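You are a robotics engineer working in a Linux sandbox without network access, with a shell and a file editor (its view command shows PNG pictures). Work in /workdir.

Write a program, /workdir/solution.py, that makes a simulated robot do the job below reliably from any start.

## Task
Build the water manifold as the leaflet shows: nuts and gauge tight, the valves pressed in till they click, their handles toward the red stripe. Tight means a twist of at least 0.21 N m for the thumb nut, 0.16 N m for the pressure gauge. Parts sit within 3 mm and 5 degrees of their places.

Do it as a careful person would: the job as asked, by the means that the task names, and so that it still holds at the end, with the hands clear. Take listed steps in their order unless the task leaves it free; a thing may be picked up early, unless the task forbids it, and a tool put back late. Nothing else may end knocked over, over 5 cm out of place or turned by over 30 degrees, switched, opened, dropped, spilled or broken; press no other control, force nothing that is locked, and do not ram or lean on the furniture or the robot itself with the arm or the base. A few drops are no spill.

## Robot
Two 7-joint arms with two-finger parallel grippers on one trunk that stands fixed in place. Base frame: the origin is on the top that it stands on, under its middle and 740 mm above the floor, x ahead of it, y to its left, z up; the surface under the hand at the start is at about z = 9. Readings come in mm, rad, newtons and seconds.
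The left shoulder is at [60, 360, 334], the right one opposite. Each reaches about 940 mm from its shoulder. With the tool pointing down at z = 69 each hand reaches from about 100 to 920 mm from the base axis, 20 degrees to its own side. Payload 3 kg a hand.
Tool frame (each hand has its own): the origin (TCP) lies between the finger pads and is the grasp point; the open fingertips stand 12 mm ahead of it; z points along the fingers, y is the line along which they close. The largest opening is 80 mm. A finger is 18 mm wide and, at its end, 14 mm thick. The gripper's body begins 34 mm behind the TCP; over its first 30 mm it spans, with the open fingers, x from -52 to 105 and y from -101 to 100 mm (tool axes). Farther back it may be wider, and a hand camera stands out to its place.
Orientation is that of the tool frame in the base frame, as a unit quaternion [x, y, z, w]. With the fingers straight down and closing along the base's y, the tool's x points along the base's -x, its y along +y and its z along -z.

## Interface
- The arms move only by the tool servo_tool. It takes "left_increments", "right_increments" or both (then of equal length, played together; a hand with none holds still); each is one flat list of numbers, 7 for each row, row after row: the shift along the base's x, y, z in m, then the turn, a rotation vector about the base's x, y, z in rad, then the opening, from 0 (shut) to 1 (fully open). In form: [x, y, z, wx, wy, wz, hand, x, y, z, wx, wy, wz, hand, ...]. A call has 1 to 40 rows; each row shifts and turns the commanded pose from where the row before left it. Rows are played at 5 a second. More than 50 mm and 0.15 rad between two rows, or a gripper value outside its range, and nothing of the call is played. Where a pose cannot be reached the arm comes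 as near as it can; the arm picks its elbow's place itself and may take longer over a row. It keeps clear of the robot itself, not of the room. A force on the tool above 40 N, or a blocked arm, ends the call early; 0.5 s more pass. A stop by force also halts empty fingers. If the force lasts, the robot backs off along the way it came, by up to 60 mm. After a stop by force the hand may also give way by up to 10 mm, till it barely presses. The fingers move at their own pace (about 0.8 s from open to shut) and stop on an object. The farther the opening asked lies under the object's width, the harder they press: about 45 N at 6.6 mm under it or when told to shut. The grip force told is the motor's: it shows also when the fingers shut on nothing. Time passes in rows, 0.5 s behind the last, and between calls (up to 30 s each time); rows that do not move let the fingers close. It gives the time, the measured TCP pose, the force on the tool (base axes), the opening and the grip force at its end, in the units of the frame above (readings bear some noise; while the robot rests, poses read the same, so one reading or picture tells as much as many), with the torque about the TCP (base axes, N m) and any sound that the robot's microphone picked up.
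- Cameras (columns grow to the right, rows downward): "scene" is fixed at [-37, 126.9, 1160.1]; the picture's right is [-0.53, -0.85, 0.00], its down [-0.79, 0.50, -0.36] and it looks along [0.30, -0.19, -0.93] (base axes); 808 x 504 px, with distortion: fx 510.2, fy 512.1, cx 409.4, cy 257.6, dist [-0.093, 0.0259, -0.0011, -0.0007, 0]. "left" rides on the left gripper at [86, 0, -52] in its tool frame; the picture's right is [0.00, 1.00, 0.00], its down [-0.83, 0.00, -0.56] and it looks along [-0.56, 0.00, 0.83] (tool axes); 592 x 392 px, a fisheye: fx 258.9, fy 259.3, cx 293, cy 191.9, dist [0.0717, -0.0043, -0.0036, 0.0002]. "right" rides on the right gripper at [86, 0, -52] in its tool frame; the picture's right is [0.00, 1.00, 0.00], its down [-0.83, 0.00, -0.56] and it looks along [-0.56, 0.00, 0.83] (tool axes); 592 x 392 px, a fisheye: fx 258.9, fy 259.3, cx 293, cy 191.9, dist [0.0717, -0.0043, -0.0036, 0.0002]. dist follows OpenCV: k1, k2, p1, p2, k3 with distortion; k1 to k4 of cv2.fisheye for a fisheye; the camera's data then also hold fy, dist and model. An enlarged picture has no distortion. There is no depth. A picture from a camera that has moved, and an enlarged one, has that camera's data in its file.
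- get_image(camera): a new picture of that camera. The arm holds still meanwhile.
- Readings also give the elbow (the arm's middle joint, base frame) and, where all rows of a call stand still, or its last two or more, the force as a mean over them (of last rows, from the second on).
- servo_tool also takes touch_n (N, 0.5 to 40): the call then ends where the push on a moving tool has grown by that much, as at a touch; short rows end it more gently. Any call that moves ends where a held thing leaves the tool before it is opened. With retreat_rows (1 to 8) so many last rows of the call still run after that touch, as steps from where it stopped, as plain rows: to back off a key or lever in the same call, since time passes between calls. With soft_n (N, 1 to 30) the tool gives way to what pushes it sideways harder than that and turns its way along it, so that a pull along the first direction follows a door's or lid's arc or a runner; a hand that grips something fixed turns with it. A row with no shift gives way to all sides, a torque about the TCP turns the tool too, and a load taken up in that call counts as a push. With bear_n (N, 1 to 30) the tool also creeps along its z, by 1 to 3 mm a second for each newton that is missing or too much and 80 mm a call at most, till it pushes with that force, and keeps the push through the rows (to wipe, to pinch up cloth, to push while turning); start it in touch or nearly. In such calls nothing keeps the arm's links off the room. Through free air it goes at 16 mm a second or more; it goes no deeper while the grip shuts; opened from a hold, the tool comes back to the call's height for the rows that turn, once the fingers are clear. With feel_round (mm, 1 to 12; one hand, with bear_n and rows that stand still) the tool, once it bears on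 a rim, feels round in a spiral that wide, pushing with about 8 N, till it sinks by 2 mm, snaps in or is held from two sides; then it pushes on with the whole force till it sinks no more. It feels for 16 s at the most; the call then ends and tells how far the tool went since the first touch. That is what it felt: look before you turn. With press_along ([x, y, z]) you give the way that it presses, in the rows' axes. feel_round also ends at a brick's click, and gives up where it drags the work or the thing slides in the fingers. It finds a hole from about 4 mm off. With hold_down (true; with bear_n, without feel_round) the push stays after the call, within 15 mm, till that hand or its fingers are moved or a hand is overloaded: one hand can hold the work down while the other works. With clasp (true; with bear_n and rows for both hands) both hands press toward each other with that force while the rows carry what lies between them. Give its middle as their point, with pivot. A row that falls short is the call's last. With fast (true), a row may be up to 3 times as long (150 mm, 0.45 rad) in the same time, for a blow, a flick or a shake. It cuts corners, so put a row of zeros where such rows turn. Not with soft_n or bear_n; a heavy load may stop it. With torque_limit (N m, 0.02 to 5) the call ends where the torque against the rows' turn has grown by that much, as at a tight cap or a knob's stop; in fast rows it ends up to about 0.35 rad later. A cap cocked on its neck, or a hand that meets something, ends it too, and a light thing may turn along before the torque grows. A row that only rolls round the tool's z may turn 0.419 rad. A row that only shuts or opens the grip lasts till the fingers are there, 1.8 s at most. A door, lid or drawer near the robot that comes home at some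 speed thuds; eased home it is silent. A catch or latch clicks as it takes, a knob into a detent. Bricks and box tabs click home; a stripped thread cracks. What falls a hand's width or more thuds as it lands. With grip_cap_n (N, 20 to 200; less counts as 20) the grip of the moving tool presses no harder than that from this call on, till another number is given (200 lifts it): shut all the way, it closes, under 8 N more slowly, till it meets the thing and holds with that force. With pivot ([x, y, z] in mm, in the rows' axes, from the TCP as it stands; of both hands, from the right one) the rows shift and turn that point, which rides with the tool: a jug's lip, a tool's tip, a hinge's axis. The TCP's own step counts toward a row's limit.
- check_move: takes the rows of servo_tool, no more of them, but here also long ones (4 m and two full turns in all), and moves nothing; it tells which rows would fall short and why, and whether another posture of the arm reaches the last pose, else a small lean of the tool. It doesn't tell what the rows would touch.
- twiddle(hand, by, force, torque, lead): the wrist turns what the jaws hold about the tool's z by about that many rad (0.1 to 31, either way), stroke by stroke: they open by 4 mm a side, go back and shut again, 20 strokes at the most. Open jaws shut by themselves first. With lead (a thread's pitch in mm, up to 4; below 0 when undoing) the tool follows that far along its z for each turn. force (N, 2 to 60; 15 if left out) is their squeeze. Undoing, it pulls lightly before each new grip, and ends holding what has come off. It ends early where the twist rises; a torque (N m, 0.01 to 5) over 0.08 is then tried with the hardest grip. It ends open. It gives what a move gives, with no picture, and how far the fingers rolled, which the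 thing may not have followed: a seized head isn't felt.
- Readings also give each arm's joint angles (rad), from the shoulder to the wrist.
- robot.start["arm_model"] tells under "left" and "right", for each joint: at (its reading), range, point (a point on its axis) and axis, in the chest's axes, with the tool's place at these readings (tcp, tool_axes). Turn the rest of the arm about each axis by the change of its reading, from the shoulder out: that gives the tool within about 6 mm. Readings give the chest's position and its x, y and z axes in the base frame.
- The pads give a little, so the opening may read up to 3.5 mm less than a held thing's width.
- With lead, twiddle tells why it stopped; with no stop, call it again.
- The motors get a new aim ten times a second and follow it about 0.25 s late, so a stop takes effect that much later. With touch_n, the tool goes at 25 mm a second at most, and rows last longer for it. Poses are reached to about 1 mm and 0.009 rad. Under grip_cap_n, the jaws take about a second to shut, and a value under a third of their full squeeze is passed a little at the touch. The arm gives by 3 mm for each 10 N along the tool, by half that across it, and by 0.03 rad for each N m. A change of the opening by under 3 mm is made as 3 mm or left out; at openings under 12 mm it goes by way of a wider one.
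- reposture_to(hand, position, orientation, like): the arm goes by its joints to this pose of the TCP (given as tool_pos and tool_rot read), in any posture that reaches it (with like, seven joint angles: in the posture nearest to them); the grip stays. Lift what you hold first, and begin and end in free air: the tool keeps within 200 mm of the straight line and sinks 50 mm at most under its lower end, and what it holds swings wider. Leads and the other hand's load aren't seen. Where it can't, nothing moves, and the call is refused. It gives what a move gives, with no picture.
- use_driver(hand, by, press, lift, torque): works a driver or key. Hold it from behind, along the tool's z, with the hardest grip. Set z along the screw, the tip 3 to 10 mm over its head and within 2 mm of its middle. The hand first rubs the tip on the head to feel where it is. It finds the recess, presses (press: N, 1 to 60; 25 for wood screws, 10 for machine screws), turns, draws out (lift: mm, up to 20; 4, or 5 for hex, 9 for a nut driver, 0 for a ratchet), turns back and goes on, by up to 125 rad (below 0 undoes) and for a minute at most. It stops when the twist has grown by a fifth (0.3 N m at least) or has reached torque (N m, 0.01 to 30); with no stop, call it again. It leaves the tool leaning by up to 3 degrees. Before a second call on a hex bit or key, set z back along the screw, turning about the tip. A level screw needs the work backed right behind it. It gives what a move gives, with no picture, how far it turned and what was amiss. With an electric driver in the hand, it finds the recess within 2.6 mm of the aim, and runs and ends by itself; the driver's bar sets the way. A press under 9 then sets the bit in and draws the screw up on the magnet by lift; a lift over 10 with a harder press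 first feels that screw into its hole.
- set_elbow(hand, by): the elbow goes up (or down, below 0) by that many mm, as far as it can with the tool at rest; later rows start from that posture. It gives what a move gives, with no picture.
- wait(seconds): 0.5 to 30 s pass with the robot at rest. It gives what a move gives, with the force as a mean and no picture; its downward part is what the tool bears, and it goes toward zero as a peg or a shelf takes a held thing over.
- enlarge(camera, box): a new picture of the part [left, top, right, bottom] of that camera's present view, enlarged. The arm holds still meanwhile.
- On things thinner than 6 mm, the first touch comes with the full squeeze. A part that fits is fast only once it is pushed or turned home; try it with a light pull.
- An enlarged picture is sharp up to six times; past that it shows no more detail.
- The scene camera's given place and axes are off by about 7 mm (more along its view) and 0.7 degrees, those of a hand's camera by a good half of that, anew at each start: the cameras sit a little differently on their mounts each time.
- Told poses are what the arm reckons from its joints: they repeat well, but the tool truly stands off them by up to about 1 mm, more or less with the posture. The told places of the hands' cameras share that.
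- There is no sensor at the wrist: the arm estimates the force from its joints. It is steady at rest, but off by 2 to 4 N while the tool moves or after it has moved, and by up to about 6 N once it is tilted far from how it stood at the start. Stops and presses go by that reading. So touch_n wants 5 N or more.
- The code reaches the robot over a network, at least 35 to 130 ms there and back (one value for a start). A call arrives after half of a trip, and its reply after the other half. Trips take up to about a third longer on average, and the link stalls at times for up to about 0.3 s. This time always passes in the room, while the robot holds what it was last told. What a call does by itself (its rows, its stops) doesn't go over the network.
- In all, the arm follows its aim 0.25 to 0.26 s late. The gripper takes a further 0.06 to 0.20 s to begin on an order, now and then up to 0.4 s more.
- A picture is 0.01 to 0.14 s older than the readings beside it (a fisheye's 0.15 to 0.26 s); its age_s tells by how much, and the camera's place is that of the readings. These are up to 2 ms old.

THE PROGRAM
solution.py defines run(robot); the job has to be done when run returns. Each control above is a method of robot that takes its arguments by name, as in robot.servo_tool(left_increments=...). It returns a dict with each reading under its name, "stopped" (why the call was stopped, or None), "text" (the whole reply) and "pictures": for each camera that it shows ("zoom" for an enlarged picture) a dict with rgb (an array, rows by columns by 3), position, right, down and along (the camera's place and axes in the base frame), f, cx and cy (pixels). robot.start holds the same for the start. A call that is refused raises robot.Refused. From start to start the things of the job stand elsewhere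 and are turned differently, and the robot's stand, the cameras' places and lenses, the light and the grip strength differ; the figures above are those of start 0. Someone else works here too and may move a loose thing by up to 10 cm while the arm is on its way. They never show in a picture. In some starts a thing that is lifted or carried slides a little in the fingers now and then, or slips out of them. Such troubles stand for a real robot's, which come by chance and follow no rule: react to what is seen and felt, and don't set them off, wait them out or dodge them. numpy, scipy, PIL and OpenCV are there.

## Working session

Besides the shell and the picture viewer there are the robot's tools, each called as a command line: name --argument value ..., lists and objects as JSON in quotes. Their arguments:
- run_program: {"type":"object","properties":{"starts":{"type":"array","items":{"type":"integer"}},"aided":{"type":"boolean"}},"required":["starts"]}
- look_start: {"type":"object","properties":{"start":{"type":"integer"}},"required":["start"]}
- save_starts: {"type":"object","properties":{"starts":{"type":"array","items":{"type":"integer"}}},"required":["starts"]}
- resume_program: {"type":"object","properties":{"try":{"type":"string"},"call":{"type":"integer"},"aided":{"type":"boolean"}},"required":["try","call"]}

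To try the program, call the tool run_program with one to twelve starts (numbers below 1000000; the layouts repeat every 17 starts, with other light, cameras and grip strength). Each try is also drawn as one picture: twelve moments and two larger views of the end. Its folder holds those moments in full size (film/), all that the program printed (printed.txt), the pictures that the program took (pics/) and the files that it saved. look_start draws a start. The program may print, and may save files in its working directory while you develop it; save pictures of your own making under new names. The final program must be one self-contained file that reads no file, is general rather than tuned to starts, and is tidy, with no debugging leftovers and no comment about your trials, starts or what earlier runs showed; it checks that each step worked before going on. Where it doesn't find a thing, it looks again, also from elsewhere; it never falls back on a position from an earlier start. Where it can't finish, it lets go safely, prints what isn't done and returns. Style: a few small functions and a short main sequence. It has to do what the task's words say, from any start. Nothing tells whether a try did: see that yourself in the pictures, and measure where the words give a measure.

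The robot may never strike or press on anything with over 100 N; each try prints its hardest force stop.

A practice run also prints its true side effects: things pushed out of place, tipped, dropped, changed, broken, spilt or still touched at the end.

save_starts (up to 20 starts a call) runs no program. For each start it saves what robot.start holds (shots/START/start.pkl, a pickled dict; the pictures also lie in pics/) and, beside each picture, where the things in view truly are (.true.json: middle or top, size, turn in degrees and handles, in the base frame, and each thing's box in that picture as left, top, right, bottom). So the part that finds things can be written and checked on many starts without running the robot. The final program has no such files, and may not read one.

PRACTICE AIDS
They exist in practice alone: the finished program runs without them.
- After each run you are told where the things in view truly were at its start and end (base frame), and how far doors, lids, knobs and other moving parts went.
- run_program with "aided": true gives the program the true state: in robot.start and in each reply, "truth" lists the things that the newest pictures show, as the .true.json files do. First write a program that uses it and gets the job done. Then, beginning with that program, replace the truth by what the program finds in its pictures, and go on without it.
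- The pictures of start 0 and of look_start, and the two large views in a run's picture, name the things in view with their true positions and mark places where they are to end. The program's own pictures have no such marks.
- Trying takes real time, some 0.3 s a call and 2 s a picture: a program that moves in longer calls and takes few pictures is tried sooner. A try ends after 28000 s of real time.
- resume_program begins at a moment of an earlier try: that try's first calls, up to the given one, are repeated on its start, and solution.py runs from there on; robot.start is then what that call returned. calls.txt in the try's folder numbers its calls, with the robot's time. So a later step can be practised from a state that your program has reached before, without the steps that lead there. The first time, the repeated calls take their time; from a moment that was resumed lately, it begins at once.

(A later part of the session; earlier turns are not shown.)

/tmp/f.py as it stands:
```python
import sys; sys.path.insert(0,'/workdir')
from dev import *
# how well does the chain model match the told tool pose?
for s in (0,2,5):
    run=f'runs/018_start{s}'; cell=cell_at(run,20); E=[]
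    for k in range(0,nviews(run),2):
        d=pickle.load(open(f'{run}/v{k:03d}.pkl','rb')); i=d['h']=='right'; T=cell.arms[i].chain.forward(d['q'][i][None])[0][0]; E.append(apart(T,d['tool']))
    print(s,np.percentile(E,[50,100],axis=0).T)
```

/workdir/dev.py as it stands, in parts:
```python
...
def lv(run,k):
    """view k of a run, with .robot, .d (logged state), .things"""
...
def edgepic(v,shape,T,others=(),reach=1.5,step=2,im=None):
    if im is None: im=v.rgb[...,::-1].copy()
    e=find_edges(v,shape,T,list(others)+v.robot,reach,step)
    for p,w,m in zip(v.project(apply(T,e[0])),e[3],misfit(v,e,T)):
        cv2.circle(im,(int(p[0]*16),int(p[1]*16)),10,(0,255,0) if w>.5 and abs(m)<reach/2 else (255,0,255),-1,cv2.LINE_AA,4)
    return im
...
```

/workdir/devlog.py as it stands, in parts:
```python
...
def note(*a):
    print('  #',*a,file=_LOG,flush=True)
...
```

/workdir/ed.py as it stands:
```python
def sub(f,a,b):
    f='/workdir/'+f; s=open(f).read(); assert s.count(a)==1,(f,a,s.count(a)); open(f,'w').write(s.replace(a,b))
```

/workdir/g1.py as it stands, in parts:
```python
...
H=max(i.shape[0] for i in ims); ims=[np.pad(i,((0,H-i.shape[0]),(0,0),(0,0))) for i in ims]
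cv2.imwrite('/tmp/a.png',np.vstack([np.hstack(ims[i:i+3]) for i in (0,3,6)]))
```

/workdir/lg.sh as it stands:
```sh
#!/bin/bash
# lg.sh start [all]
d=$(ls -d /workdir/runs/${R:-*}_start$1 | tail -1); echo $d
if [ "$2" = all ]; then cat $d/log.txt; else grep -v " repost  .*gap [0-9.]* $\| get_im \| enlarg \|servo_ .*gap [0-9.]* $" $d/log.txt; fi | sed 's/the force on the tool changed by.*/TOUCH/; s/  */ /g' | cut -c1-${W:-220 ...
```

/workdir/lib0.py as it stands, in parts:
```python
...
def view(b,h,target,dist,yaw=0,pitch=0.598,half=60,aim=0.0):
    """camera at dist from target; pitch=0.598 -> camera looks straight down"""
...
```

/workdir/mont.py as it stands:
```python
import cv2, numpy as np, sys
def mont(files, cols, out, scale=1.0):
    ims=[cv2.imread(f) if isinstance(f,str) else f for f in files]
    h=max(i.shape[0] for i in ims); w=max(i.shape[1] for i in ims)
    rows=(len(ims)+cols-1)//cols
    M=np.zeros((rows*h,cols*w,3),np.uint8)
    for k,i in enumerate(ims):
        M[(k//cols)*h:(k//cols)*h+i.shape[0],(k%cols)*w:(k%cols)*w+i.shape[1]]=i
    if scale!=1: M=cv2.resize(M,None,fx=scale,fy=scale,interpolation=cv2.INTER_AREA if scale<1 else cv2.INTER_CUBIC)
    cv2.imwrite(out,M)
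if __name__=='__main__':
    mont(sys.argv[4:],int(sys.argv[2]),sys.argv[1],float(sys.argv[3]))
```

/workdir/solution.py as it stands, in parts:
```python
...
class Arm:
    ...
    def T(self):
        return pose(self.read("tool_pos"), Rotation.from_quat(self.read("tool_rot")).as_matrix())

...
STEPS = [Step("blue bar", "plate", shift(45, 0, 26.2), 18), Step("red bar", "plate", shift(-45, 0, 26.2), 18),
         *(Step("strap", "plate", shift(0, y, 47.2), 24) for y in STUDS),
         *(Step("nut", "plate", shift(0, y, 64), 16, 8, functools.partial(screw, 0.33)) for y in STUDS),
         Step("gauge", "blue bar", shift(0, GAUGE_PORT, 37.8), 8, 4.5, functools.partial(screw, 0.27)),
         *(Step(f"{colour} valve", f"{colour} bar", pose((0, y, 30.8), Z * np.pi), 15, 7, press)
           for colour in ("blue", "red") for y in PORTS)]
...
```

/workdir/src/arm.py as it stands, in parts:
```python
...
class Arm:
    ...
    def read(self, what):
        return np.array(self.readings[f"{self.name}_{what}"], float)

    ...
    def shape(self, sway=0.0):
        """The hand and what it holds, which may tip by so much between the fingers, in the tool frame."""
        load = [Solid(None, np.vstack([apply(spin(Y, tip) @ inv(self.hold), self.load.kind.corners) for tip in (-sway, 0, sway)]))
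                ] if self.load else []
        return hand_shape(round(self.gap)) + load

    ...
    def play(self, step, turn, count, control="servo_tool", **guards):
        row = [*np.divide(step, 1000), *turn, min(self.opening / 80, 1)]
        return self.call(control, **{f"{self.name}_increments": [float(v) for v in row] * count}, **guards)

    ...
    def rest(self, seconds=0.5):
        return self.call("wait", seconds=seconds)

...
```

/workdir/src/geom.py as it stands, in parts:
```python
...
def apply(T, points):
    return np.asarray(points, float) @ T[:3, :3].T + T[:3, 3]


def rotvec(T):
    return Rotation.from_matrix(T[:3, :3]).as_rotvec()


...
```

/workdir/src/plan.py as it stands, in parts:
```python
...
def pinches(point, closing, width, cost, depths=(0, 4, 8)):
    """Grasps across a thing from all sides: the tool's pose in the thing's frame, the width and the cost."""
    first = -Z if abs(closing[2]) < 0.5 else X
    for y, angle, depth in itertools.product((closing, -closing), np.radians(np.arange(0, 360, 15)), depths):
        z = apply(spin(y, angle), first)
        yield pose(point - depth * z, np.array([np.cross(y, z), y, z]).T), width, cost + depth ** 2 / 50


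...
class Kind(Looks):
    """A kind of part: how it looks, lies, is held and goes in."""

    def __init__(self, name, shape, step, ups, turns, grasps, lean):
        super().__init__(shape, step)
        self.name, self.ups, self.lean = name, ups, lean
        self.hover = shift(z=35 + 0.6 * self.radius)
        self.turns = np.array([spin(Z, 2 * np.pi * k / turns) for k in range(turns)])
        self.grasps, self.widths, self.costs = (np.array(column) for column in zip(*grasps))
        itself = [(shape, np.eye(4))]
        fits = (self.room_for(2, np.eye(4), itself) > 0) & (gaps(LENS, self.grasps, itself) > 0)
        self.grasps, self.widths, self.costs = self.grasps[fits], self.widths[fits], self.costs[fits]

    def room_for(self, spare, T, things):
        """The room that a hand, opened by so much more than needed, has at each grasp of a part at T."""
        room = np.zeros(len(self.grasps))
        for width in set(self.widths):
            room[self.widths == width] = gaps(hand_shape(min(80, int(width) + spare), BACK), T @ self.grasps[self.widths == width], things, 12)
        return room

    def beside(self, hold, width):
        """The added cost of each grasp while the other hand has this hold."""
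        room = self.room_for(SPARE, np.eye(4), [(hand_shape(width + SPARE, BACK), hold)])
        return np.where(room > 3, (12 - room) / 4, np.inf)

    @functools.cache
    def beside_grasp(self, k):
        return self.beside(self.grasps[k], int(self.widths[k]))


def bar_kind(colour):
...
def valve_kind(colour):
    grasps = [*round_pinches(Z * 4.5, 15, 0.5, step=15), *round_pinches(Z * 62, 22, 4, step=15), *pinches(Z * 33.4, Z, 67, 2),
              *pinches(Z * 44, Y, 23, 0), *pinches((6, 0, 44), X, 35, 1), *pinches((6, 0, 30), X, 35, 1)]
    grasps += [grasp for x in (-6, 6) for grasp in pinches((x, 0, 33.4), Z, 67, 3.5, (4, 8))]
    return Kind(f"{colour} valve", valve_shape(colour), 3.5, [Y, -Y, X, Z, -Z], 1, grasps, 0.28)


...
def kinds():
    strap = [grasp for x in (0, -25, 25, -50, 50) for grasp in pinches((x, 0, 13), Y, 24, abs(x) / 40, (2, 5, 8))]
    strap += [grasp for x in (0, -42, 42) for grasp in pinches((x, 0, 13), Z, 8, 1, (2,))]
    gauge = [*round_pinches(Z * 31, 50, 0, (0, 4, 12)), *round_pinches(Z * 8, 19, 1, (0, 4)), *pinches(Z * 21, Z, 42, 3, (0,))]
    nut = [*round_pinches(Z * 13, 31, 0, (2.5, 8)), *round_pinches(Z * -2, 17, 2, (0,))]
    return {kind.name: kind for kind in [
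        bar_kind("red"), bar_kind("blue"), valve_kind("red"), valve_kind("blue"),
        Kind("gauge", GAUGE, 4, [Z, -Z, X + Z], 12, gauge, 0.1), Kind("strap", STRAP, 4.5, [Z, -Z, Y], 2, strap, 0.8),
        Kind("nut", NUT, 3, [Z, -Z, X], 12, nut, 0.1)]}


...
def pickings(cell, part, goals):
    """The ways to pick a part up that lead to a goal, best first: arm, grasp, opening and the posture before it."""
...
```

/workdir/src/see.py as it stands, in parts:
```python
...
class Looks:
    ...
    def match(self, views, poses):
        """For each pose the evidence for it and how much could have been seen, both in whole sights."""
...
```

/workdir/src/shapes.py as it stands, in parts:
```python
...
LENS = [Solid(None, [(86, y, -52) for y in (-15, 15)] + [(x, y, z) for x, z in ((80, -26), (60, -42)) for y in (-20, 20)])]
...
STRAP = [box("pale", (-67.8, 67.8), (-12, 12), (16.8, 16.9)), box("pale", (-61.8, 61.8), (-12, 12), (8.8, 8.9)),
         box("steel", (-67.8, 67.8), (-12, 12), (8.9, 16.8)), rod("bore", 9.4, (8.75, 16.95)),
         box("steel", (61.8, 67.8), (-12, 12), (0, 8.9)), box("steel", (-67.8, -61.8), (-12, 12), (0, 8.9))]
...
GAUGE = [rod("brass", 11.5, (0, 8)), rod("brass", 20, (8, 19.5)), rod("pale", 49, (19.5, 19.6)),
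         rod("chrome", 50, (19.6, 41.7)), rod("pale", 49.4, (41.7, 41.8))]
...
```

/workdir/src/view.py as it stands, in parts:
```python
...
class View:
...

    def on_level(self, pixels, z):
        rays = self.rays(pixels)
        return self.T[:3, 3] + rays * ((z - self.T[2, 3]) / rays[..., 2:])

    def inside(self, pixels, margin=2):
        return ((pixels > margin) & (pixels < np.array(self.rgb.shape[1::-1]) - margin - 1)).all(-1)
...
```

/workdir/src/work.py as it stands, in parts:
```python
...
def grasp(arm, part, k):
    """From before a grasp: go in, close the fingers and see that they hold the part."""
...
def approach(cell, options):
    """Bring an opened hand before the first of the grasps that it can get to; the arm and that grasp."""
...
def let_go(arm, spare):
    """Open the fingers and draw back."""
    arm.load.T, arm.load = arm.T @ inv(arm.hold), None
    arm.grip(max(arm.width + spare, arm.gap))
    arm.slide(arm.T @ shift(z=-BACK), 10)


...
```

```bash
cd /workdir && cat > ends.py <<'E'
import glob,re,sys,numpy as np
for run in sorted(glob.glob('runs/%s_start*'%sys.argv[1])):
    E=[]
    for l in open(run+'/log.txt'):
        m=re.match(r'\s*# END (.*) \[(.*)\] (\S+) (\S+)',l)
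        if m: E.append((m[1],np.array(m[2].split(),float),float(m[3]),float(m[4])))
    bars={n[:3]:p for n,p,_,_ in E if 'manifold' in n}
    out=[]
    for n,p,y,t in E:
        if 'valve' in n and n[:3] in bars:
            d=p-bars[n[:3]]+[0,12.6,-41.2]; d[1]-=min((91.8,35.8,-20.2),key=lambda v:abs(v-d[1]))
            out.append('%.1f(z%.1f)/%d/%d'%(np.linalg.norm(d),d[2],y+90,t))
    print(run[5:],*out,'| bars y',*[round(p[1]-12.6,1) for p in bars.values()],'| straps',*[(y+90+90)%180-90 for n,p,y,t in E if 'strap' in n])
E
python3 ends.py '02[679]'
```

```text
026_start35 5.1(z0.8)/0/1 6.2(z0.7)/0/0 6.0(z0.7)/0/0 6.0(z-0.2)/0/0 6.0(z-0.3)/0/0 6.1(z0.7)/0/1 | bars y 0.2 0.2 76.4 | straps 0.0 0.0
026_start36 5.8(z0.7)/0/0 6.3(z0.8)/0/1 6.0(z0.8)/0/1 5.0(z0.8)/0/0 5.7(z0.7)/0/0 5.3(z0.8)/0/1 | bars y 0.0 -0.4 | straps 0.0 0.0
026_start37 5.2(z0.8)/1/1 5.1(z0.8)/1/1 5.0(z0.8)/0/1 6.1(z-0.3)/0/0 6.1(z0.8)/0/0 5.9(z-0.2)/0/0 | bars y -0.7 0.4 -13.9 | straps 0.0 0.0
026_start39 5.3(z0.7)/-1/1 5.8(z0.8)/-1/1 5.8(z0.6)/0/1 5.8(z0.6)/-1/0 5.8(z0.9)/-2/1 6.3(z0.8)/-1/0 | bars y -0.6 -0.8 -82.7 | straps 0.0 -1.0
026_start41 6.0(z0.9)/0/0 6.1(z0.8)/0/0 6.1(z0.8)/1/1 5.1(z0.7)/0/1 6.0(z-0.2)/0/0 5.9(z-0.2)/1/0 | bars y 0.7 0.6 | straps 0.0 1.0
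026_start42 6.1(z0.8)/0/1 356.2(z-77.9)/-6/91 6.2(z0.7)/0/1 6.2(z-0.3)/-1/0 6.0(z-0.2)/0/0 5.9(z-0.2)/0/0 | bars y 1.3 2.6 | straps 0.0 0.0
026_start43 6.1(z0.7)/0/1 7.1(z0.8)/0/1 6.1(z0.8)/0/1 6.1(z0.8)/0/0 6.1(z-0.3)/-1/0 6.1(z0.7)/0/0 | bars y 0.1 -0.8 -18.5 | straps 0.0 0.0
026_start44 6.3(z0.8)/0/1 6.0(z0.8)/0/1 6.2(z0.8)/0/1 5.3(z0.7)/0/0 5.0(z0.8)/0/1 5.2(z0.8)/0/0 | bars y 0.3 0.5 | straps 0.0 0.0
026_start45 5.1(z0.8)/0/2 5.1(z0.9)/0/3 6.1(z0.8)/0/1 6.1(z0.9)/0/0 6.0(z-0.2)/0/0 6.1(z0.8)/0/0 | bars y 0.4 -0.7 0.3 | straps 0.0 0.0
026_start46 5.9(z0.7)/0/1 6.0(z0.8)/0/0 5.1(z0.8)/0/1 6.0(z0.8)/1/0 6.1(z0.8)/180/1 5.8(z0.7)/0/0 | bars y -0.3 -0.4 -36.8 | straps 0.0 0.0
026_start47 6.2(z0.8)/0/1 6.0(z0.9)/-1/1 6.1(z0.8)/0/0 6.1(z0.8)/-1/0 6.1(z-0.2)/0/0 6.0(z0.9)/0/1 | bars y -0.2 0.0 -65.3 | straps 0.0 0.0
026_start50 6.0(z0.8)/-1/2 6.5(z0.8)/0/0 6.2(z0.8)/-1/0 6.0(z0.8)/0/0 6.1(z-0.2)/0/0 6.4(z-0.3)/0/0 | bars y -0.7 -0.3 -31.0 | straps 0.0 0.0
027_start51 6.1(z0.8)/0/0 6.2(z0.8)/0/0 6.1(z0.8)/0/0 6.1(z0.8)/0/0 5.0(z-0.2)/0/0 6.2(z0.8)/-1/1 | bars y 0.2 0.1 | straps 0.0 0.0
027_start52 211.7(z-103.2)/268/91 447.1(z-102.8)/163/91 525.1(z-102.7)/172/91 444.8(z-77.8)/-74/91 199.9(z-56.0)/-7/0 166.3(z-78.1)/223/91 | bars y -21.7 -0.8 | straps 22.0 68.0
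027_start55 5.3(z0.8)/0/1 5.0(z0.8)/0/1 6.2(z0.8)/0/1 5.2(z-0.3)/0/0 6.0(z0.8)/0/1 5.2(z0.8)/0/0 | bars y -0.4 -1.1 | straps 0.0 0.0
027_start57 5.1(z0.8)/0/0 6.1(z0.8)/0/0 6.1(z0.9)/0/1 5.1(z0.8)/0/0 5.0(z-0.2)/0/0 5.0(z-0.1)/0/0 | bars y 0.9 0.9 | straps 0.0 0.0
027_start59 5.5(z0.8)/0/0 356.0(z-78.3)/-6/91 5.2(z0.8)/0/0 5.1(z-0.2)/0/0 5.4(z-0.2)/0/0 4.8(z-0.2)/0/0 | bars y 0.3 -0.2 -28.7 | straps 0.0 0.0
027_start60 6.0(z0.7)/0/1 6.0(z0.7)/0/1 6.1(z0.8)/0/1 6.0(z0.7)/0/0 6.1(z0.8)/0/1 6.0(z-0.3)/0/0 | bars y 0.2 1.3 -18.4 | straps 0.0 0.0
027_start62 5.2(z0.8)/0/1 6.1(z0.8)/1/2 6.2(z0.7)/0/0 5.3(z0.7)/0/0 5.2(z0.8)/0/1 5.0(z0.8)/0/1 | bars y 0.1 0.3 1.1 | straps 0.0 0.0
027_start63 5.8(z0.7)/0/0 6.3(z0.8)/0/0 6.3(z1.8)/0/0 4.9(z0.8)/0/0 5.2(z0.8)/0/1 5.1(z0.8)/-1/0 | bars y 1.0 1.7 | straps 0.0 0.0
027_start64 5.1(z0.8)/0/0 5.1(z0.8)/0/0 5.2(z0.7)/0/0 6.1(z0.8)/-1/0 5.1(z0.7)/0/0 5.0(z-0.2)/1/0 | bars y 0.0 0.0 -65.7 | straps 0.0 0.0
027_start65 5.8(z0.7)/1/0 5.2(z0.8)/0/1 5.0(z0.8)/0/1 5.1(z-0.2)/0/0 4.8(z-0.2)/0/0 5.0(z-0.2)/0/0 | bars y -0.3 -0.6 8.7 | straps 0.0 0.0
027_start66 6.2(z0.8)/0/1 6.1(z0.8)/0/0 5.1(z0.8)/0/1 5.1(z0.8)/0/0 5.0(z-0.2)/1/0 5.2(z0.8)/0/0 | bars y 0.3 0.4 | straps 0.0 0.0
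027_start67 6.2(z0.8)/-1/3 6.3(z0.7)/0/1 6.2(z0.8)/0/1 6.0(z0.9)/0/1 6.2(z-0.3)/0/0 6.2(z0.8)/0/0 | bars y 0.2 0.5 -31.6 | straps 0.0 0.0
029_start69 6.4(z0.8)/-1/0 6.2(z0.8)/0/1 6.0(z0.8)/0/1 5.0(z0.8)/0/0 5.1(z-0.2)/0/0 5.4(z0.8)/0/0 | bars y 0.4 0.8 78.0 | straps -1.0 0.0
029_start70 5.3(z0.7)/0/1 5.1(z0.8)/0/1 6.1(z0.7)/0/0 6.0(z-0.2)/0/0 6.3(z-0.3)/0/0 6.1(z-0.2)/0/0 | bars y 0.2 0.4 | straps 0.0 0.0
029_start71 6.1(z0.8)/0/0 6.1(z0.8)/0/1 6.1(z0.9)/0/1 6.0(z-0.2)/0/0 6.1(z0.8)/0/0 6.0(z-0.3)/0/0 | bars y 0.9 0.8 | straps 0.0 0.0
029_start72 5.9(z0.8)/0/0 6.2(z0.9)/0/0 5.1(z0.8)/0/2 5.9(z-0.2)/0/0 6.0(z-0.2)/0/0 6.2(z0.9)/0/0 | bars y -0.9 -1.0 | straps 0.0 0.0
029_start73 6.1(z0.7)/0/0 6.1(z0.8)/2/0 6.1(z0.6)/0/0 6.1(z-0.4)/0/0 6.2(z0.8)/0/0 5.2(z0.9)/-1/0 | bars y 0.3 -0.6 -85.0 | straps 0.0 0.0
029_start75 5.3(z0.8)/-1/0 4.3(z0.8)/0/2 5.1(z0.8)/0/0 5.1(z-0.2)/0/0 6.2(z-0.2)/0/0 5.1(z0.8)/0/0 | bars y -0.6 0.6 | straps 0.0 0.0
029_start76 6.1(z0.8)/0/0 6.1(z0.8)/0/1 6.1(z0.8)/0/0 5.0(z-0.2)/0/0 5.1(z0.8)/0/0 5.1(z0.9)/1/0 | bars y -0.2 -0.2 | straps 0.0 -1.0
029_start77 5.1(z0.7)/0/0 5.0(z0.7)/0/1 5.1(z0.8)/0/1 6.1(z0.8)/0/0 6.0(z0.7)/0/0 5.9(z-0.3)/0/0 | bars y 1.4 0.3 -17.8 | straps 0.0 0.0
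029_start78 5.3(z0.7)/1/1 5.0(z0.8)/0/2 5.2(z0.8)/0/1 6.3(z0.7)/0/0 6.0(z0.8)/-1/0 6.2(z0.8)/-1/0 | bars y 0.3 0.6 | straps 0.0 0.0
029_start79 492.5(z-78.0)/103/91 239.9(z-62.1)/0/47 265.4(z-78.1)/163/91 505.6(z-78.1)/66/91 472.5(z-78.1)/245/91 233.9(z-78.1)/97/91 | bars y 1.0 0.6 | straps 0.0 0.0
029_start80 5.1(z0.7)/0/0 5.1(z0.8)/0/0 5.1(z0.8)/0/1 5.1(z0.7)/0/1 5.1(z0.8)/0/0 6.1(z0.8)/0/0 | bars y 0.3 -0.7 -35.6 | straps 0.0 0.0
029_start81 5.2(z0.8)/0/0 6.0(z0.8)/0/1 5.1(z0.8)/0/0 5.1(z0.8)/0/1 5.1(z-0.2)/0/0 5.0(z0.8)/0/1 | bars y 1.3 -0.6 | straps 0.0 0.0
```

```bash
cd /workdir && R=027 W=200 ./lg.sh 57 all | grep -B22 "sits red valve \[-0.04" | grep -v search;  R=029 W=170 ./lg.sh 77 all | grep -v "search\|^ \[" | grep -B32 -m1 "TROUBLE the strap"
```

```text
544 1304s/1555 R get_im [288.3 204.1 161.4] F [-1.4 -0.7 -1. ] gap 35.6 113
 # hold red valve [ 0.2 -0.22 -0.48] [ 0.03 0.06 -0.02] q 0.67 ERR [-0.5 -0.1 0.4] tilt 0/1
 # aim [-0.16 0.17 0.03] q 0.63
545 1306s/1558 R servo_ {'touch_n': 8} d=[ 0.58 0.2 -32.36] [289.2 204.4 129.2] F [-0.7 0.9 -1.3] gap 35.6 
547 1307s/1560 R get_im [289.3 204.5 129.4] F [-0.7 0.9 -1.3] gap 35.6 114
 # hold red valve [-0.05 -0.05 -0.32] [0.03 0.01 0.01] q 0.77 ERR [-0.6 0.3 0.8] tilt 0/1
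 # aim [-0.18 0.14 0.05] q 0.58
548 1308s/1562 R servo_ {'touch_n': 8} d=[-0.41 -0.26 -7.66] [289.3 204.1 121.1] F [-0.8 1. -0.5] gap 35.6 
549 1310s/1566 R servo_ {'touch_n': 6} d=[ -0.41 0.14 -13.36] [289.2 204.1 113.4] F [-0.9 1.5 -2.4] gap 35.6 stopped in row 7 (right hand): TOUCH
 # left [ 0.31 -0.14 9.66]
550 1319s/1584 R servo_ {'bear_n': 8, 'feel_round': 3, 'press_along': [0, 0, -1]} d=[0. 0. 0.] [290.1 206.1 108.7] F [-2. -1.2 -0.7] gap 35.6 the right tool went since the first touch: [1.1, 1.9, -2.9
 # left after feeling [1.21 1.86 4.96]
551 1323s/1593 R servo_ {'touch_n': 30} d=[ -1.21 -1.86 -19.96] [289. 206.3 105. ] F [-1.1 -2.1 -0.1] gap 35.6 heard: snap | stopped in row 18 (right hand): TOUCH
 # left [0.11 2.06 1.26]
552 1324s/1595 R servo_ d=[0. 0. 0.] [289.7 205.6 104.9] F [-0.7 -1.1 -0.8] gap 42.7 
553 1326s/1596 R servo_ d=[-0.12 16.06 57.81] [289.4 221.3 163.4] F [-0.7 0.5 -2.3] gap 42.7 
555 1327s/1597 R get_im [289.5 221.2 162.9] F [-0.8 0.5 -2.3] gap 42.7 115
556 1331s/1600 R repost [ 602.3 -265.3 374.6] F [-1.5 -1.2 -0.3] gap 42.7 
557 1333s/1601 R repost [ 592.8 -540.9 436.4] F [-2. 0.1 -0.5] gap 42.7 
558 1335s/1603 L repost [511.8 381.2 309.3] F [-0.6 0.5 3. ] gap 26.5 
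559 1338s/1604 L repost [305.3 165.8 209.8] F [-0.6 2.1 1.9] gap 26.5 
561 1339s/1606 L get_im [305.3 165.8 209.8] F [-0.6 2.1 1.9] gap 26.5 116
 # sits red valve [-0.04 2.16 2.16] [-0.85 0.35 0.83] q 0.74 ERR [0.4 1.4 1.2] tilt 1/4
 # meet 24 [ 1. 0. 14.73] [-0.5 0. -0.87] [[ 0.18 0.85 -0.5 ]
167 343s/695 L servo_ d=[0. 0. 0.] [316.4 665.8 398.1] F [-2.3 2. 2.2] gap 36.3 
168 346s/700 R repost [561.6 36.8 271.5] F [-2.8 -4.9 4.1] gap 23.9 
169 347s/703 R repost [ 429.2 -212.7 132.7] F [-1.7 -4.8 5. ] gap 23.9 
170 351s/708 L repost [644.3 421.7 465.4] F [1.3 0.6 0.6] gap 36.3 
171 354s/712 L repost [ 384.9 -142.4 186.6] F [-1.5 3.9 0.7] gap 36.3 
173 355s/716 L enlarg {'box': [241, 98, 334, 255]} [ 384.9 -142.4 186.6] F [-1.4 3.9 0.7] gap 36.3 40
175 357s/719 R get_im [ 429.2 -212.2 132.4] F [-1.5 -4.9 5.3] gap 23.9 41
 # hold strap [-0.02 0.51 0.14] [-0.02 -0.44 0.09] q 0.89 ERR [ 0.5 -0.5 0.4] tilt 32/32
 # taker sees [ 0.11 -0.12 -0.19] [ 0.01 0.23 -0.15] q 0.96 ERR [ 0.6 -0.3 0.3] tilt 32/32
176 360s/724 L servo_ {'touch_n': 8} d=[ 21.81 -10.7 -31.91] [ 406.4 -153.1 155.5] F [-0.6 2.1 0.8] gap 36.3 
177 361s/726 L servo_ {'touch_n': 8} d=[ 10.98 -5.66 -16.75] [ 417.1 -158.9 138.2] F [0.6 2.8 2.3] gap 36.3 
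178 364s/730 L servo_ d=[0. 0. 0.] [ 417.5 -158.7 138.1] F [0.3 3.7 2.5] gap 23.9 
179 365s/732 R servo_ d=[0. 0. 0.] [ 429.2 -212.4 132.6] F [-1.4 -4.7 5.9] gap 35.9 
180 367s/735 R servo_ d=[-10.66 -50.94 29.86] [ 418.5 -263.3 162.3] F [-1.8 -4.4 5.5] gap 35.9 
182 368s/738 L get_im [ 416.7 -159.2 137.9] F [-0.3 2.7 1.8] gap 23.9 42
 # hold strap [ 0. -0. 0.] [-0. 0. 0.] q 0.00 ERR [0.7 0.2 0. ] tilt 32/32
 # slid? [12.74 0.03 14.16] [-0.01 9.19 0. ] q 0.85 score 0.58 ERR [ 9.2 7. -15.4] tilt 36/32
 # meet 8 [-42.52 1.93 13. ] [ 0.26 -0.97 0. ] [[ -0.1 -0.37 -0.92]
183 373s/751 R servo_ d=[0. 0. 0.] [ 418.6 -263.2 162.2] F [-1.8 -4.4 5.6] gap 19.9 
184 378s/757 L repost [325.4 37. 185.6] F [-1.9 3.7 -0.5] gap 23.9 
185 379s/759 R repost [350.5 -41. 156.6] F [-1.9 -6. 4.5] gap 19.9 
187 380s/762 R enlarg {'box': [227, 0, 317, 275]} [350.6 -41.3 156.6] F [-1.9 -6. 4.6] gap 19.9 43
189 382s/765 L get_im [325.5 37. 185.5] F [-2.3 3.5 -0.5] gap 23.9 44
 # hold strap [-0. -0. -0.] [0. 0. 0.] q 0.00 ERR [-13. -4.1 -13.4] tilt 48/40
 # slid? [ 6.18 -0.04 -0.94] [ 0. -2.05 -0.05] q 0.28 score 0.09 ERR [-19.3 -3.1 -11.9] tilt 46/40
190 392s/798 L repost [408. 352.7 191. ] F [-1.7 2.3 -1.2] gap 23.9 
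191 395s/801 L repost [336. 444.2 159.9] F [-2.2 0.4 -0.5] gap 23.9 
193 396s/804 L get_im [335.9 443.8 159.6] F [-1.6 0.5 -0.6] gap 23.9 45
 # hold strap [-0.48 -0. -0.47] [ 0. -0.53 0. ] q 0.18 ERR [ 6.3 -0.2 -22.1] tilt 0/7
 # slid? [ 24.72 0.14 -25.56] [-0. 1.52 0.01] q 0.80 score 0.50 ERR [ 41.2 -0.2 -17.3] tilt 2/7
194 402s/814 L servo_ {'touch_n': 15} d=[ 0. 0. 76.62] [335.8 444.1 236.3] F [-4.1 -0.1 -1.4] gap 23.9 
 # TROUBLE the strap has slid in the fingers
```

```bash
cd /workdir && export OMP_NUM_THREADS=1 OPENBLAS_NUM_THREADS=1 && sed -i 's/d=p-bars\[n\[:3\]\]+\[0,12.6,-41.2\]/d=p-bars[n[:3]]+[5.7,12.6,-41.5]/; s/if .manifold. in n}/if "water manifold" in n}/' ends.py && cat > a_.py <<'E'
from dev import *
kind=kinds()['strap']; ims=[]
for run,k in (('runs/029_start77',42),('runs/029_start77',45),('runs/029_start77',50),('runs/029_start73',43)):
    v=lv(run,k)
    if v.d['hold'] is not None: T=v.tool@inv(lv(run,42).d['hold'])
    else: T=min([T for n,T,s in v.d['parts'] if n=='strap' and not s],key=lambda T:norm(T[:3,3]-v.tool[:3,3]))
    im=edgepic(v,kind.shape,T,v.fixed)
    ims.append(cv2.copyMakeBorder(cv2.resize(im,None,fx=392/im.shape[0],fy=392/im.shape[0]),0,0,0,592,0)[:,:592])
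cv2.imwrite('/tmp/a.png',np.vstack([np.hstack(ims[:2]),np.hstack(ims[2:])]))
E
python3 a_.py; grep -h "hold strap" runs/02[679]_start*/log.txt | awk '{for(i=1;i<NF;i++)if($i=="q")print int($(i+1)*10)}' | sort -n | uniq -c;  grep "last look" runs/02[679]_start*/log.txt | awk '{for(i=1;i<NF;i++)if($i=="q"&&$(i+1)<.5)print}' | cut -c1-150
```

```text
     13 0
      2 1
      3 2
      4 3
      3 4
      8 5
     14 6
     40 7
     81 8
     83 9
      1 10
runs/026_start39/log.txt:  # last look [-0.32  0.11 -0.13] [-0.    0.   -1.21] q 0.03 ERR [-1.1  1.7 -0.5] tilt 0/0
runs/026_start46/log.txt:  # last look [-0.13 -1.34  0.48] [-0.   -0.   -0.09] q 0.00 ERR [-0.4 -1.   0.7] tilt 90/91
runs/027_start55/log.txt:  # last look [0.06 1.6  0.11] [ 0.   -0.    0.81] q 0.01 ERR [ 0.2  1.5 -0.4] tilt 0/0
runs/027_start60/log.txt:  # last look [2.91 1.22 1.1 ] [-0.    0.   -1.08] q 0.03 ERR [2.5 1.7 0.5] tilt 0/0
runs/027_start63/log.txt:  # last look [-0.58  0.12  0.19] [-0.    0.   -0.17] q 0.02 ERR [-1.  -1.  -0.7] tilt 0/0
runs/027_start65/log.txt:  # last look [ 1.3  -5.38  1.13] [ 0.   -0.    0.32] q 0.34 ERR [ 9.3 -5.8 -3.4] tilt 90/0
runs/027_start66/log.txt:  # last look [ 1.04 -4.52 -1.09] [-0.   -0.    0.58] q 0.21 ERR [ 1.8 -4.6 -1.9] tilt 0/0
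runs/029_start73/log.txt:  # last look [ 0.05 -0.43  0.24] [0.   0.   0.11] q 0.04 ERR [-0.1 -0.9 -0.2] tilt 0/0
runs/029_start75/log.txt:  # last look [-0.22  1.6   0.25] [ 0.   -0.    1.14] q 0.08 ERR [ 0.2  0.9 -0.3] tilt 0/0
```

View /tmp/a.png

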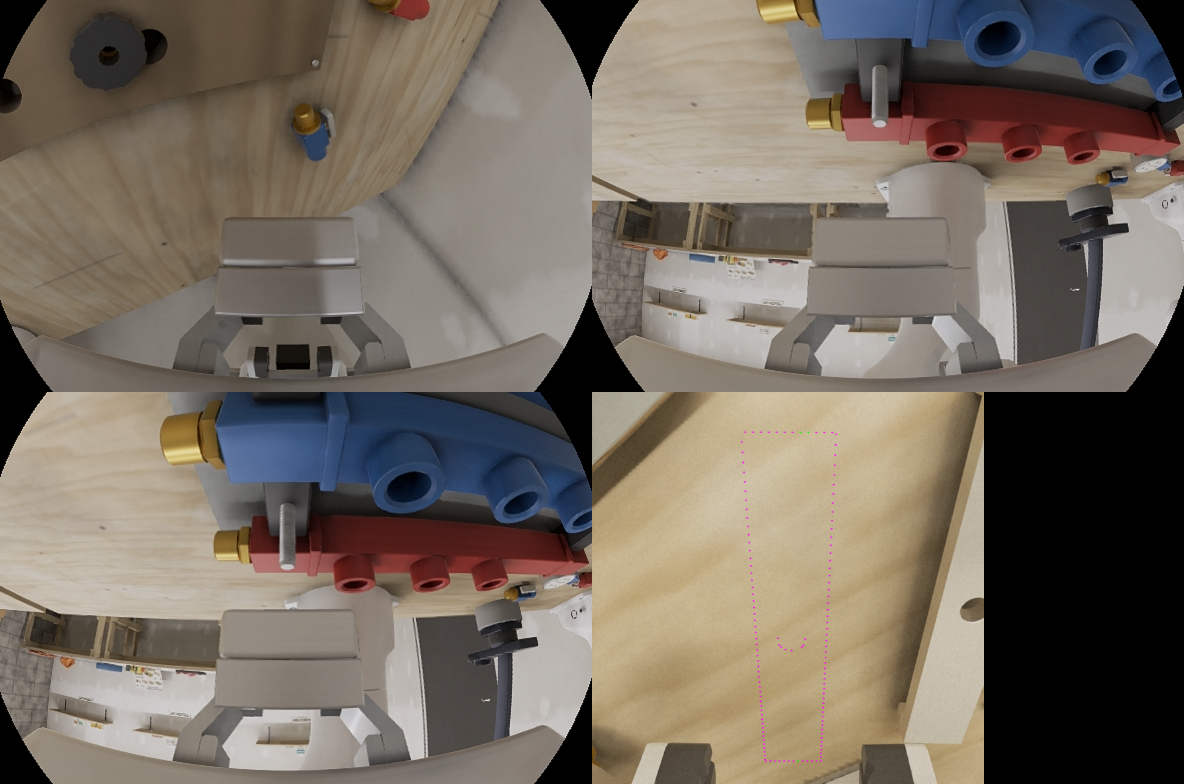

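```bash
cd /workdir && export OMP_NUM_THREADS=1 OPENBLAS_NUM_THREADS=1 && cat > e_.py <<'E'
from ed import sub
sub('src/plan.py','''@functools.cache
def kinds():
    strap = [grasp for x in (0, -25, 25, -50, 50) for grasp in pinches((x, 0, 13), Y, 24, abs(x) / 40, (2, 5, 8))]
    strap += [grasp for x in (0, -42, 42) for grasp in pinches((x, 0, 13), Z, 8, 1, (2,))]
''','''def strap_kind():
    """The strap is never held so that it points at the hand's camera."""
    grasps = [grasp for x in (0, -25, 25, -50, 50) for grasp in pinches((x, 0, 13), Y, 24, abs(x) / 40, (2, 5, 8))
              if abs(apply(grasp[0], LENS[0].points[0])[2] - 13) > 25]
    grasps += [grasp for x in (0, -42, 42) for grasp in pinches((x, 0, 13), Z, 8, 1, (2,))]
    return Kind("strap", STRAP, 4.5, [Z, -Z, Y], 2, grasps, 0.8)


@functools.cache
def kinds():
''')
sub('src/plan.py','''valve_kind("blue"),
        Kind("gauge", GAUGE, 4, [Z, -Z, X + Z], 12, gauge, 0.1), Kind("strap", STRAP, 4.5, [Z, -Z, Y], 2, strap, 0.8),
        Kind("nut"''','''valve_kind("blue"), strap_kind(),
        Kind("gauge", GAUGE, 4, [Z, -Z, X + Z], 12, gauge, 0.1), Kind("nut"''')
sub('src/view.py','''    def on_level(self, pixels, z):
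        rays = self.rays(pixels)
        return self.T[:3, 3] + rays * ((z - self.T[2, 3]) / rays[..., 2:])

''','')
E
python3 e_.py; grep -n on_level src/*.py; cat src/geom.py src/kin.py; cat build.sh; head -c 1500 runs/029_start81/calls.txt; python3 -c "
from dev import *
print(LENS[0].points[0],len(kinds()['strap'].grasps))"
```

```text
import collections
import contextlib
import dataclasses
import functools
import itertools
import math
import re

import cv2
import numpy as np
from numpy.linalg import inv, norm
from scipy import ndimage
from scipy.optimize import least_squares
from scipy.spatial import ConvexHull
from scipy.spatial.transform import Rotation

# ---------------------------------------------------------------- poses (4x4, mm)

X, Y, Z = np.eye(3)


def pose(p=(0, 0, 0), turn=(0, 0, 0)):
    """Pose from a position and a rotation vector or matrix."""
    T = np.eye(4)
    turn = np.asarray(turn, float)
    T[:3, :3] = turn if turn.ndim == 2 else cv2.Rodrigues(turn.copy())[0]
    T[:3, 3] = p
    return T


def shift(x=0.0, y=0.0, z=0.0):
    return pose((x, y, z))


def spin(axis, angle):
    return pose(turn=np.asarray(axis) * angle)


def shifts(points):
    return np.eye(4) + np.pad(np.asarray(points, float)[:, :, None], ((0, 0), (0, 1), (3, 0)))


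def apply(T, points):
    return np.asarray(points, float) @ T[:3, :3].T + T[:3, 3]


def rotvec(T):
    return Rotation.from_matrix(T[:3, :3]).as_rotvec()


def unit(v):
    return v / np.maximum(norm(v, axis=-1, keepdims=True), 1e-9)


def heading(v):
    return math.atan2(v[1], v[0])


def apart(A, B):
    """Distance (mm) and angle (rad) between two poses."""
    return norm(A[:3, 3] - B[:3, 3]), norm(rotvec(inv(A) @ B))


# ---------------------------------------------------------------- shapes


class Solid:
    """A convex piece of a thing, of one colour."""

    def __init__(self, colour, points):
        self.colour, self.hull = colour, ConvexHull(points)
        self.points = self.hull.points[self.hull.vertices]
        self.planes = np.unique(self.hull.equations.round(4), axis=0)
        self.centre = self.points.mean(0)
        self.radius = norm(self.points - self.centre, axis=1).max()

    def height(self, points):
        """How far the points stand over each face."""
        return points @ self.planes[:, :3].T + self.planes[:, 3]

    def entry(self, eye, rays):
        """How far along each ray the solid begins (inf: missed)."""
        speed = rays @ self.planes[:, :3].T
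        t = -self.height(eye) / np.where(np.abs(speed) < 1e-9, 1e-9, speed)
        near, far = np.where(speed < 0, t, 0).max(1), np.where(speed >= 0, t, np.inf).min(1)
        return np.where(near < far, near, np.inf)

    def outline(self, eye, step):
        """Points on the outline as seen from eye, and the outward directions there."""
        front = self.hull.equations @ [*eye, 1] > 0
        face, corner = np.nonzero(front[:, None] & ~front[self.hull.neighbors])
        a, b = (self.hull.points[self.hull.simplices[face, (corner + k) % 3]] for k in (1, 2))
        out = np.cross(b - a, unit((a + b) / 2 - eye))
        lengths = norm(out, axis=1) + 1e-9
        ends = np.cumsum(lengths)
        s = np.arange(step / 2, lengths.sum(), step)
        i = np.searchsorted(ends, s)
        points = b[i] + (a - b)[i] * ((ends[i] - s) / lengths[i])[:, None]
        return points, unit(out[i]) * np.sign(((points - self.centre) * out[i]).sum(1, keepdims=True))


def box(colour, x, y, z, bevel=0.0):
    corners = np.array(list(itertools.product(x, y, z)), float)
    inward = np.sign(corners.mean(0) - corners) * bevel
    return Solid(colour, np.vstack([corners + inward * (1 - axis) for axis in np.eye(3)]))


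def mirrored(points, sides=(1,)):
    """A plain solid from its corners on the +y side."""
    return Solid(None, [(sx * x, sy * y, z) for x, y, z in points for sx in sides for sy in (1, -1)])


def rod(colour, width, span, at=(0, 0), along=2, bevel=0.0, sides=28):
    angles = np.arange(sides) * 2 * np.pi / sides
    rings = [(width / 2, span[0] + bevel), (width / 2, span[1] - bevel),
             (width / 2 - bevel, span[0]), (width / 2 - bevel, span[1])]
    points = [(at[0] + r * np.cos(a), at[1] + r * np.sin(a), h) for r, h in rings for a in angles]
    return Solid(colour, np.roll(points, along + 1, axis=1))


# ---------------------------------------------------------------- kinematics


class Chain:
    """The joints of one arm."""

    def __init__(self, model, chest):
        self.at, self.axis = np.array(model["at"]), unit(np.array(model["axis"]) @ chest[:3, :3].T)
        self.point = apply(chest, model["point"])
        self.low, self.high = (np.array(model["range"]) + (0.03, -0.03)).T
        self.tool = chest @ pose(model["tcp"], Rotation.from_matrix(np.array(model["tool_axes"]).T).as_matrix())
        self.rest = np.array([0, 0, 0, 2.1, 0, 1.0, (self.low[6] + self.high[6]) / 2])
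        self.shunned = collections.deque(maxlen=10)

    def forward(self, q):
        """Tool poses, joint places and joint axes for rows of joint angles."""
        T = np.tile(np.eye(4), (len(q), 1, 1))
        points, axes = [], []
        for axis, point, angle in zip(self.axis, self.point, (q - self.at).T):
            points.append(T[:, :3, :3] @ point + T[:, :3, 3])
            axes.append(T[:, :3, :3] @ axis)
            step = np.tile(np.eye(4), (len(q), 1, 1))
            step[:, :3, :3] = Rotation.from_rotvec(angle[:, None] * axis).as_matrix()
            step[:, :3, 3] = point - step[:, :3, :3] @ point
            T = T @ step
        return T @ self.tool, np.stack(points, 1), np.stack(axes, 1)

    def follow(self, goals, q, rounds=40):
        """Joint angles near q that reach the goals, and whether they do."""
        q = np.clip(q, self.low, self.high)
        for k in range(rounds + 1):
            T, points, axes = self.forward(q)
            turn = Rotation.from_matrix(goals[:, :3, :3] @ T[:, :3, :3].swapaxes(1, 2)).as_rotvec()
            error = np.hstack([(goals - T)[:, :3, 3] / 400, turn])
            if k == rounds:
                return q, np.abs(error).max(1) < 0.003
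            J = np.concatenate([np.cross(axes, T[:, None, :3, 3] - points) / 400, axes], 2).swapaxes(1, 2)
            room = np.clip(np.stack([q - self.low, self.high - q]) + 0.08, 0, 0.6)
            ease = (k < rounds - 8) * np.clip(
                (self.rest - q) * [.02, 0, .15, 0, .05, 0, .02] + 0.03 * (1 / room[0] - 1 / room[1]), -0.3, 0.3)
            wanted = error[..., None] - J @ ease[..., None]
            move = ease + (J.swapaxes(1, 2) @ np.linalg.solve(J @ J.swapaxes(1, 2) + 1e-3 * np.eye(6), wanted))[..., 0]
            q = np.clip(q + move / np.maximum(1, np.abs(move).max(1, keepdims=True) / 0.4), self.low, self.high)

    def strain(self, q):
        """How awkward a posture is: far from rest, near a limit, or with the elbow or the wrist nearly straight."""
        room = np.minimum(q - self.low, self.high - q)
        return ((q - self.rest) ** 2 @ [.1, .1, .3, .1, .15, .1, .05] + (np.maximum(0.3 - room, 0) ** 2).sum(-1) * 25
                + np.maximum(1.1 - q[..., 3], 0) ** 2 * 50 + np.maximum(0.3 - q[..., 5], 0) * 8)

    def doubtful(self, q):
        """The added cost of swinging to a posture: it may fold the wrist onto the shoulder, or have failed lately."""
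        return (25 * (q[..., 3] + np.maximum(0.2 * np.abs(np.sin(q[..., 2])), 0.17 * (q[..., 5] < 0)) > 3.0)
                + sum(np.where(np.abs(q - shunned)[..., :4].max(-1) < 0.1, np.inf, 0) for shunned in self.shunned))

    def postures(self, goals):
        """For each goal the postures that reach it, at many rolls of the last joint (nan: none)."""
        (tool,), (points,), (axes,) = self.forward(np.zeros((1, 7)))
        signs, roll = axes.sum(1).round(), np.linspace(self.low[6], self.high[6], 48)
        unroll = np.array([tool[:3, :3] @ apply(spin(-axes[6], angle), np.eye(3)).T for angle in roll])
        R = goals[:, None, :3, :3] @ unroll
        wrist = goals[:, None, :3, 3] + R @ (points[5] - points[6]) + (goals[:, None, :3, :3] @ ((points[6] - tool[:3, 3]) @ tool[:3, :3]))
        x, y, z = np.einsum("nkij,nki->jnk", R, points[1] - wrist)
        upper, lower = (points[[1, 5]] - points[3]) @ [1, 0, 1j]
        with np.errstate(invalid="ignore"):
            elbow = np.angle(lower / upper) % (2 * np.pi) - np.arccos(
                (abs(upper) ** 2 + abs(lower) ** 2 - x * x - y * y - z * z) / abs(2 * upper * lower))
            back = upper * np.exp(1j * elbow) - lower
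            across = np.sqrt(back.real ** 2 - y * y) * np.array([1, -1])[:, None, None]
        twist, tip = np.angle(back.real * (across - 1j * y)), np.angle((x + 1j * z) * (across - 1j * back.imag) / 1j) + np.pi / 2
        forearm = np.nan_to_num(np.stack(np.broadcast_arrays(elbow, twist, tip), -1))
        R = R @ Rotation.from_euler("YZY", forearm.reshape(-1, 3)).inv().as_matrix().reshape(*twist.shape, 3, 3)
        q = [np.stack(np.broadcast_arrays(np.arctan2(s * R[..., 1, 2], s * R[..., 0, 2]), s * np.arccos(R[..., 2, 2].clip(-1, 1)),
                                          np.arctan2(s * R[..., 2, 1], -s * R[..., 2, 0]), elbow, twist, tip, roll * signs[6]), -1)
             for s in (1, -1)]
        return np.concatenate(np.concatenate(q), 1) * signs

    def solve(self, goals):
        """The easiest posture for each goal and its strain (inf: out of reach)."""
        goals = np.array(goals).reshape(-1, 4, 4)
        q = self.postures(goals)
        strain = np.where(((q >= self.low) & (q <= self.high)).all(2), self.strain(q) + self.doubtful(q), np.inf)
        q, strain = np.nan_to_num(q[np.arange(len(q)), strain.argmin(1)]), strain.min(1)
        eased, reached = self.follow(goals, q, 16)
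        less = np.where(reached, self.strain(eased) + self.doubtful(eased), np.inf)
        return np.where((less < strain)[:, None], eased, q), np.minimum(less, strain)

    def links(self, q):
        """Centres of balls that enclose the arm: two at the shoulder, three to the elbow, four to the wrist, one past it."""
        T, points, axes = self.forward(q)
        shoulder, elbow, wrist = points[:, 1], points[:, 3], points[:, 5]
        return np.stack([shoulder + k * axes[:, 1] for k in (-75, 75)] + [shoulder + (elbow - shoulder) * k for k in (.3, .65, 1)]
                        + [elbow + (wrist - elbow) * k for k in (.25, .5, .75, 1)] + [T[:, :3, 3] - 205 * T[:, :3, 2]], 1)

    def tools(self, q):
        return self.forward(q)[0]
#!/bin/bash
# usage: build.sh [extra dev files]
cd /workdir
for f in geom shapes view see kin arm move find plan work main; do [ -f src/$f.py ] && cat src/$f.py; done > solution.py
for f in $([ $# -gt 0 ] && echo devlog.py) "$@"; do cat $f >> solution.py; done
python3 -c "import ast;ast.parse(open('/workdir/solution.py').read())"
1 2.8 s reposture_to
2 4.9 s reposture_to
3 5.9 s wait
4 6.0 s get_image
5 8.1 s reposture_to
6 9.2 s wait
7 9.2 s enlarge
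8 12.5 s reposture_to
9 13.6 s wait
10 13.7 s enlarge
11 16.5 s reposture_to
12 17.6 s wait
13 17.6 s enlarge
14 23.9 s reposture_to
15 25.0 s wait
16 25.1 s enlarge
17 28.4 s reposture_to
18 30.3 s reposture_to
19 31.4 s wait
20 31.5 s enlarge
21 35.0 s reposture_to
22 36.1 s wait
23 36.1 s enlarge
24 39.4 s reposture_to
25 40.5 s wait
26 40.6 s enlarge
27 42.6 s reposture_to
28 44.4 s reposture_to
29 46.6 s reposture_to
30 47.6 s wait
31 47.7 s enlarge
32 51.5 s reposture_to
33 53.5 s reposture_to
34 55.8 s reposture_to
35 57.7 s reposture_to
36 60.4 s reposture_to
37 62.9 s reposture_to
38 64.0 s wait
39 64.0 s get_image
40 66.9 s reposture_to
41 69.4 s reposture_to
42 72.0 s reposture_to
43 73.7 s reposture_to
44 76.2 s reposture_to
45 77.2 s wait
46 77.3 s get_image
47 80.2 s reposture_to
48 82.3 s reposture_to
49 83.4 s wait
50 83.5 s get_image
51 86.0 s reposture_to
52 87.0 s wait
53 87.1 s get_image
54 89.3 s reposture_to
55 90.6 s reposture_to
56 92.1 s reposture_to
57 93.2 s wait
58 93.3 s get_image
59 95.6 s reposture_to
60 96.7 s wait
61 96.7 s get_image
62 98.3 s reposture_to
63 99.4 s wait
64 99.4 s get_image
65 101.3 s reposture_to
66 102.4 s wait
67 102.5 s get_image
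68 134.8 s reposture_to
69 135.8 s wait
70 135.9 s get_image
71 138.4 s reposture_to
72 141.7 s reposture_to
73 142.7 s wait
74 142.8 s get_image
75 151.8 s servo_tool
76 154.[ 86. -15. -52.] 398
```

```bash
cd /workdir && export OMP_NUM_THREADS=1 OPENBLAS_NUM_THREADS=1 && cat > torq.py <<'E'

_final=final
def final(cell):
    _final(cell)
    for part in cell.parts:
        if part.step and part.kind.name in ('nut','gauge'):
            with contextlib.suppress(Trouble):
                goals=part.T@part.kind.turns
                arm,k=approach(cell,[w for w in pickings(cell,part,goals) if part.kind.grasps[w[1],2,2]<-0.96])
                grasp(arm,part,k); arm.rest(); t0=arm.read('torque')[2]; a0=arm.T; out=[]
                for i in range(10):
                    arm.play((0,0,0),Z*0.012,1); arm.rest()
                    out.append('%.3f:%.2f'%(rotvec(arm.T@inv(a0))[2],arm.read('torque')[2]-t0))
                note('BREAK',part.kind.name,*out)
                st=next(s for s in STEPS if s.name==part.kind.name); let_go(arm,7); part.step=st
E
./build.sh torq.py && cp -r src bak/src_j
timeout 560 python3 ksim.py 1 0 9 2>&1 | tail -5
```

```text
    return self._map_async(func, iterable, mapstar, chunksize).get()
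           ~~~~~~~~~~~~~~~~~~~~~~~~~~~~~~~~~~~~~~~~~~~~~~~~~~~~~~~^^
    raise self._value
ValueError: operands could not be broadcast together with shapes (3,) (2,) 
```

```bash
cd /workdir && export OMP_NUM_THREADS=1 OPENBLAS_NUM_THREADS=1 && grep -n "deviation" ksim.py
```

```text
49:dev.deviation=sits2
```

```bash
cd /workdir && export OMP_NUM_THREADS=1 OPENBLAS_NUM_THREADS=1 && sed -n 44,49p ksim.py; sed -i '44,49s/return 0,0\b/return np.zeros(3)/; 44,49s/return (0,0)/return np.zeros(3)/' ksim.py; timeout 560 python3 ksim.py 1 0 9 2>&1 | tail -5
```

```text
def sits2(cell,part,goals):
    arm=min(cell.arms,key=lambda a:norm(a.T[:3,3]-part.middle))
    part.T=square_up(part,goals)[0]; look_about(cell,part.middle,180+part.kind.radius/2,cell.look(arm))
    if 'valve' in part.kind.name and arm.width==22: LOG.append('ROUND'); return 0,.1
    return 0,0
dev.deviation=sits2
9 1 99s swings 157 noway 3 ref 0 short 0 ['9:blue valve h2 ']
0 1 117s swings 190 noway 1 ref 0 short 0 ['5:nut h2 ', '7:blue valve h2 ', '9:blue valve h2 ', '10:red valve h2 ', '12:red valve h2 ']
```

```bash
cd /workdir && sed -i 's/return 0,\.1$/return np.array([0,0,.1])/' ksim.py && ./build.sh torq.py
```

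```text
(no output)
```

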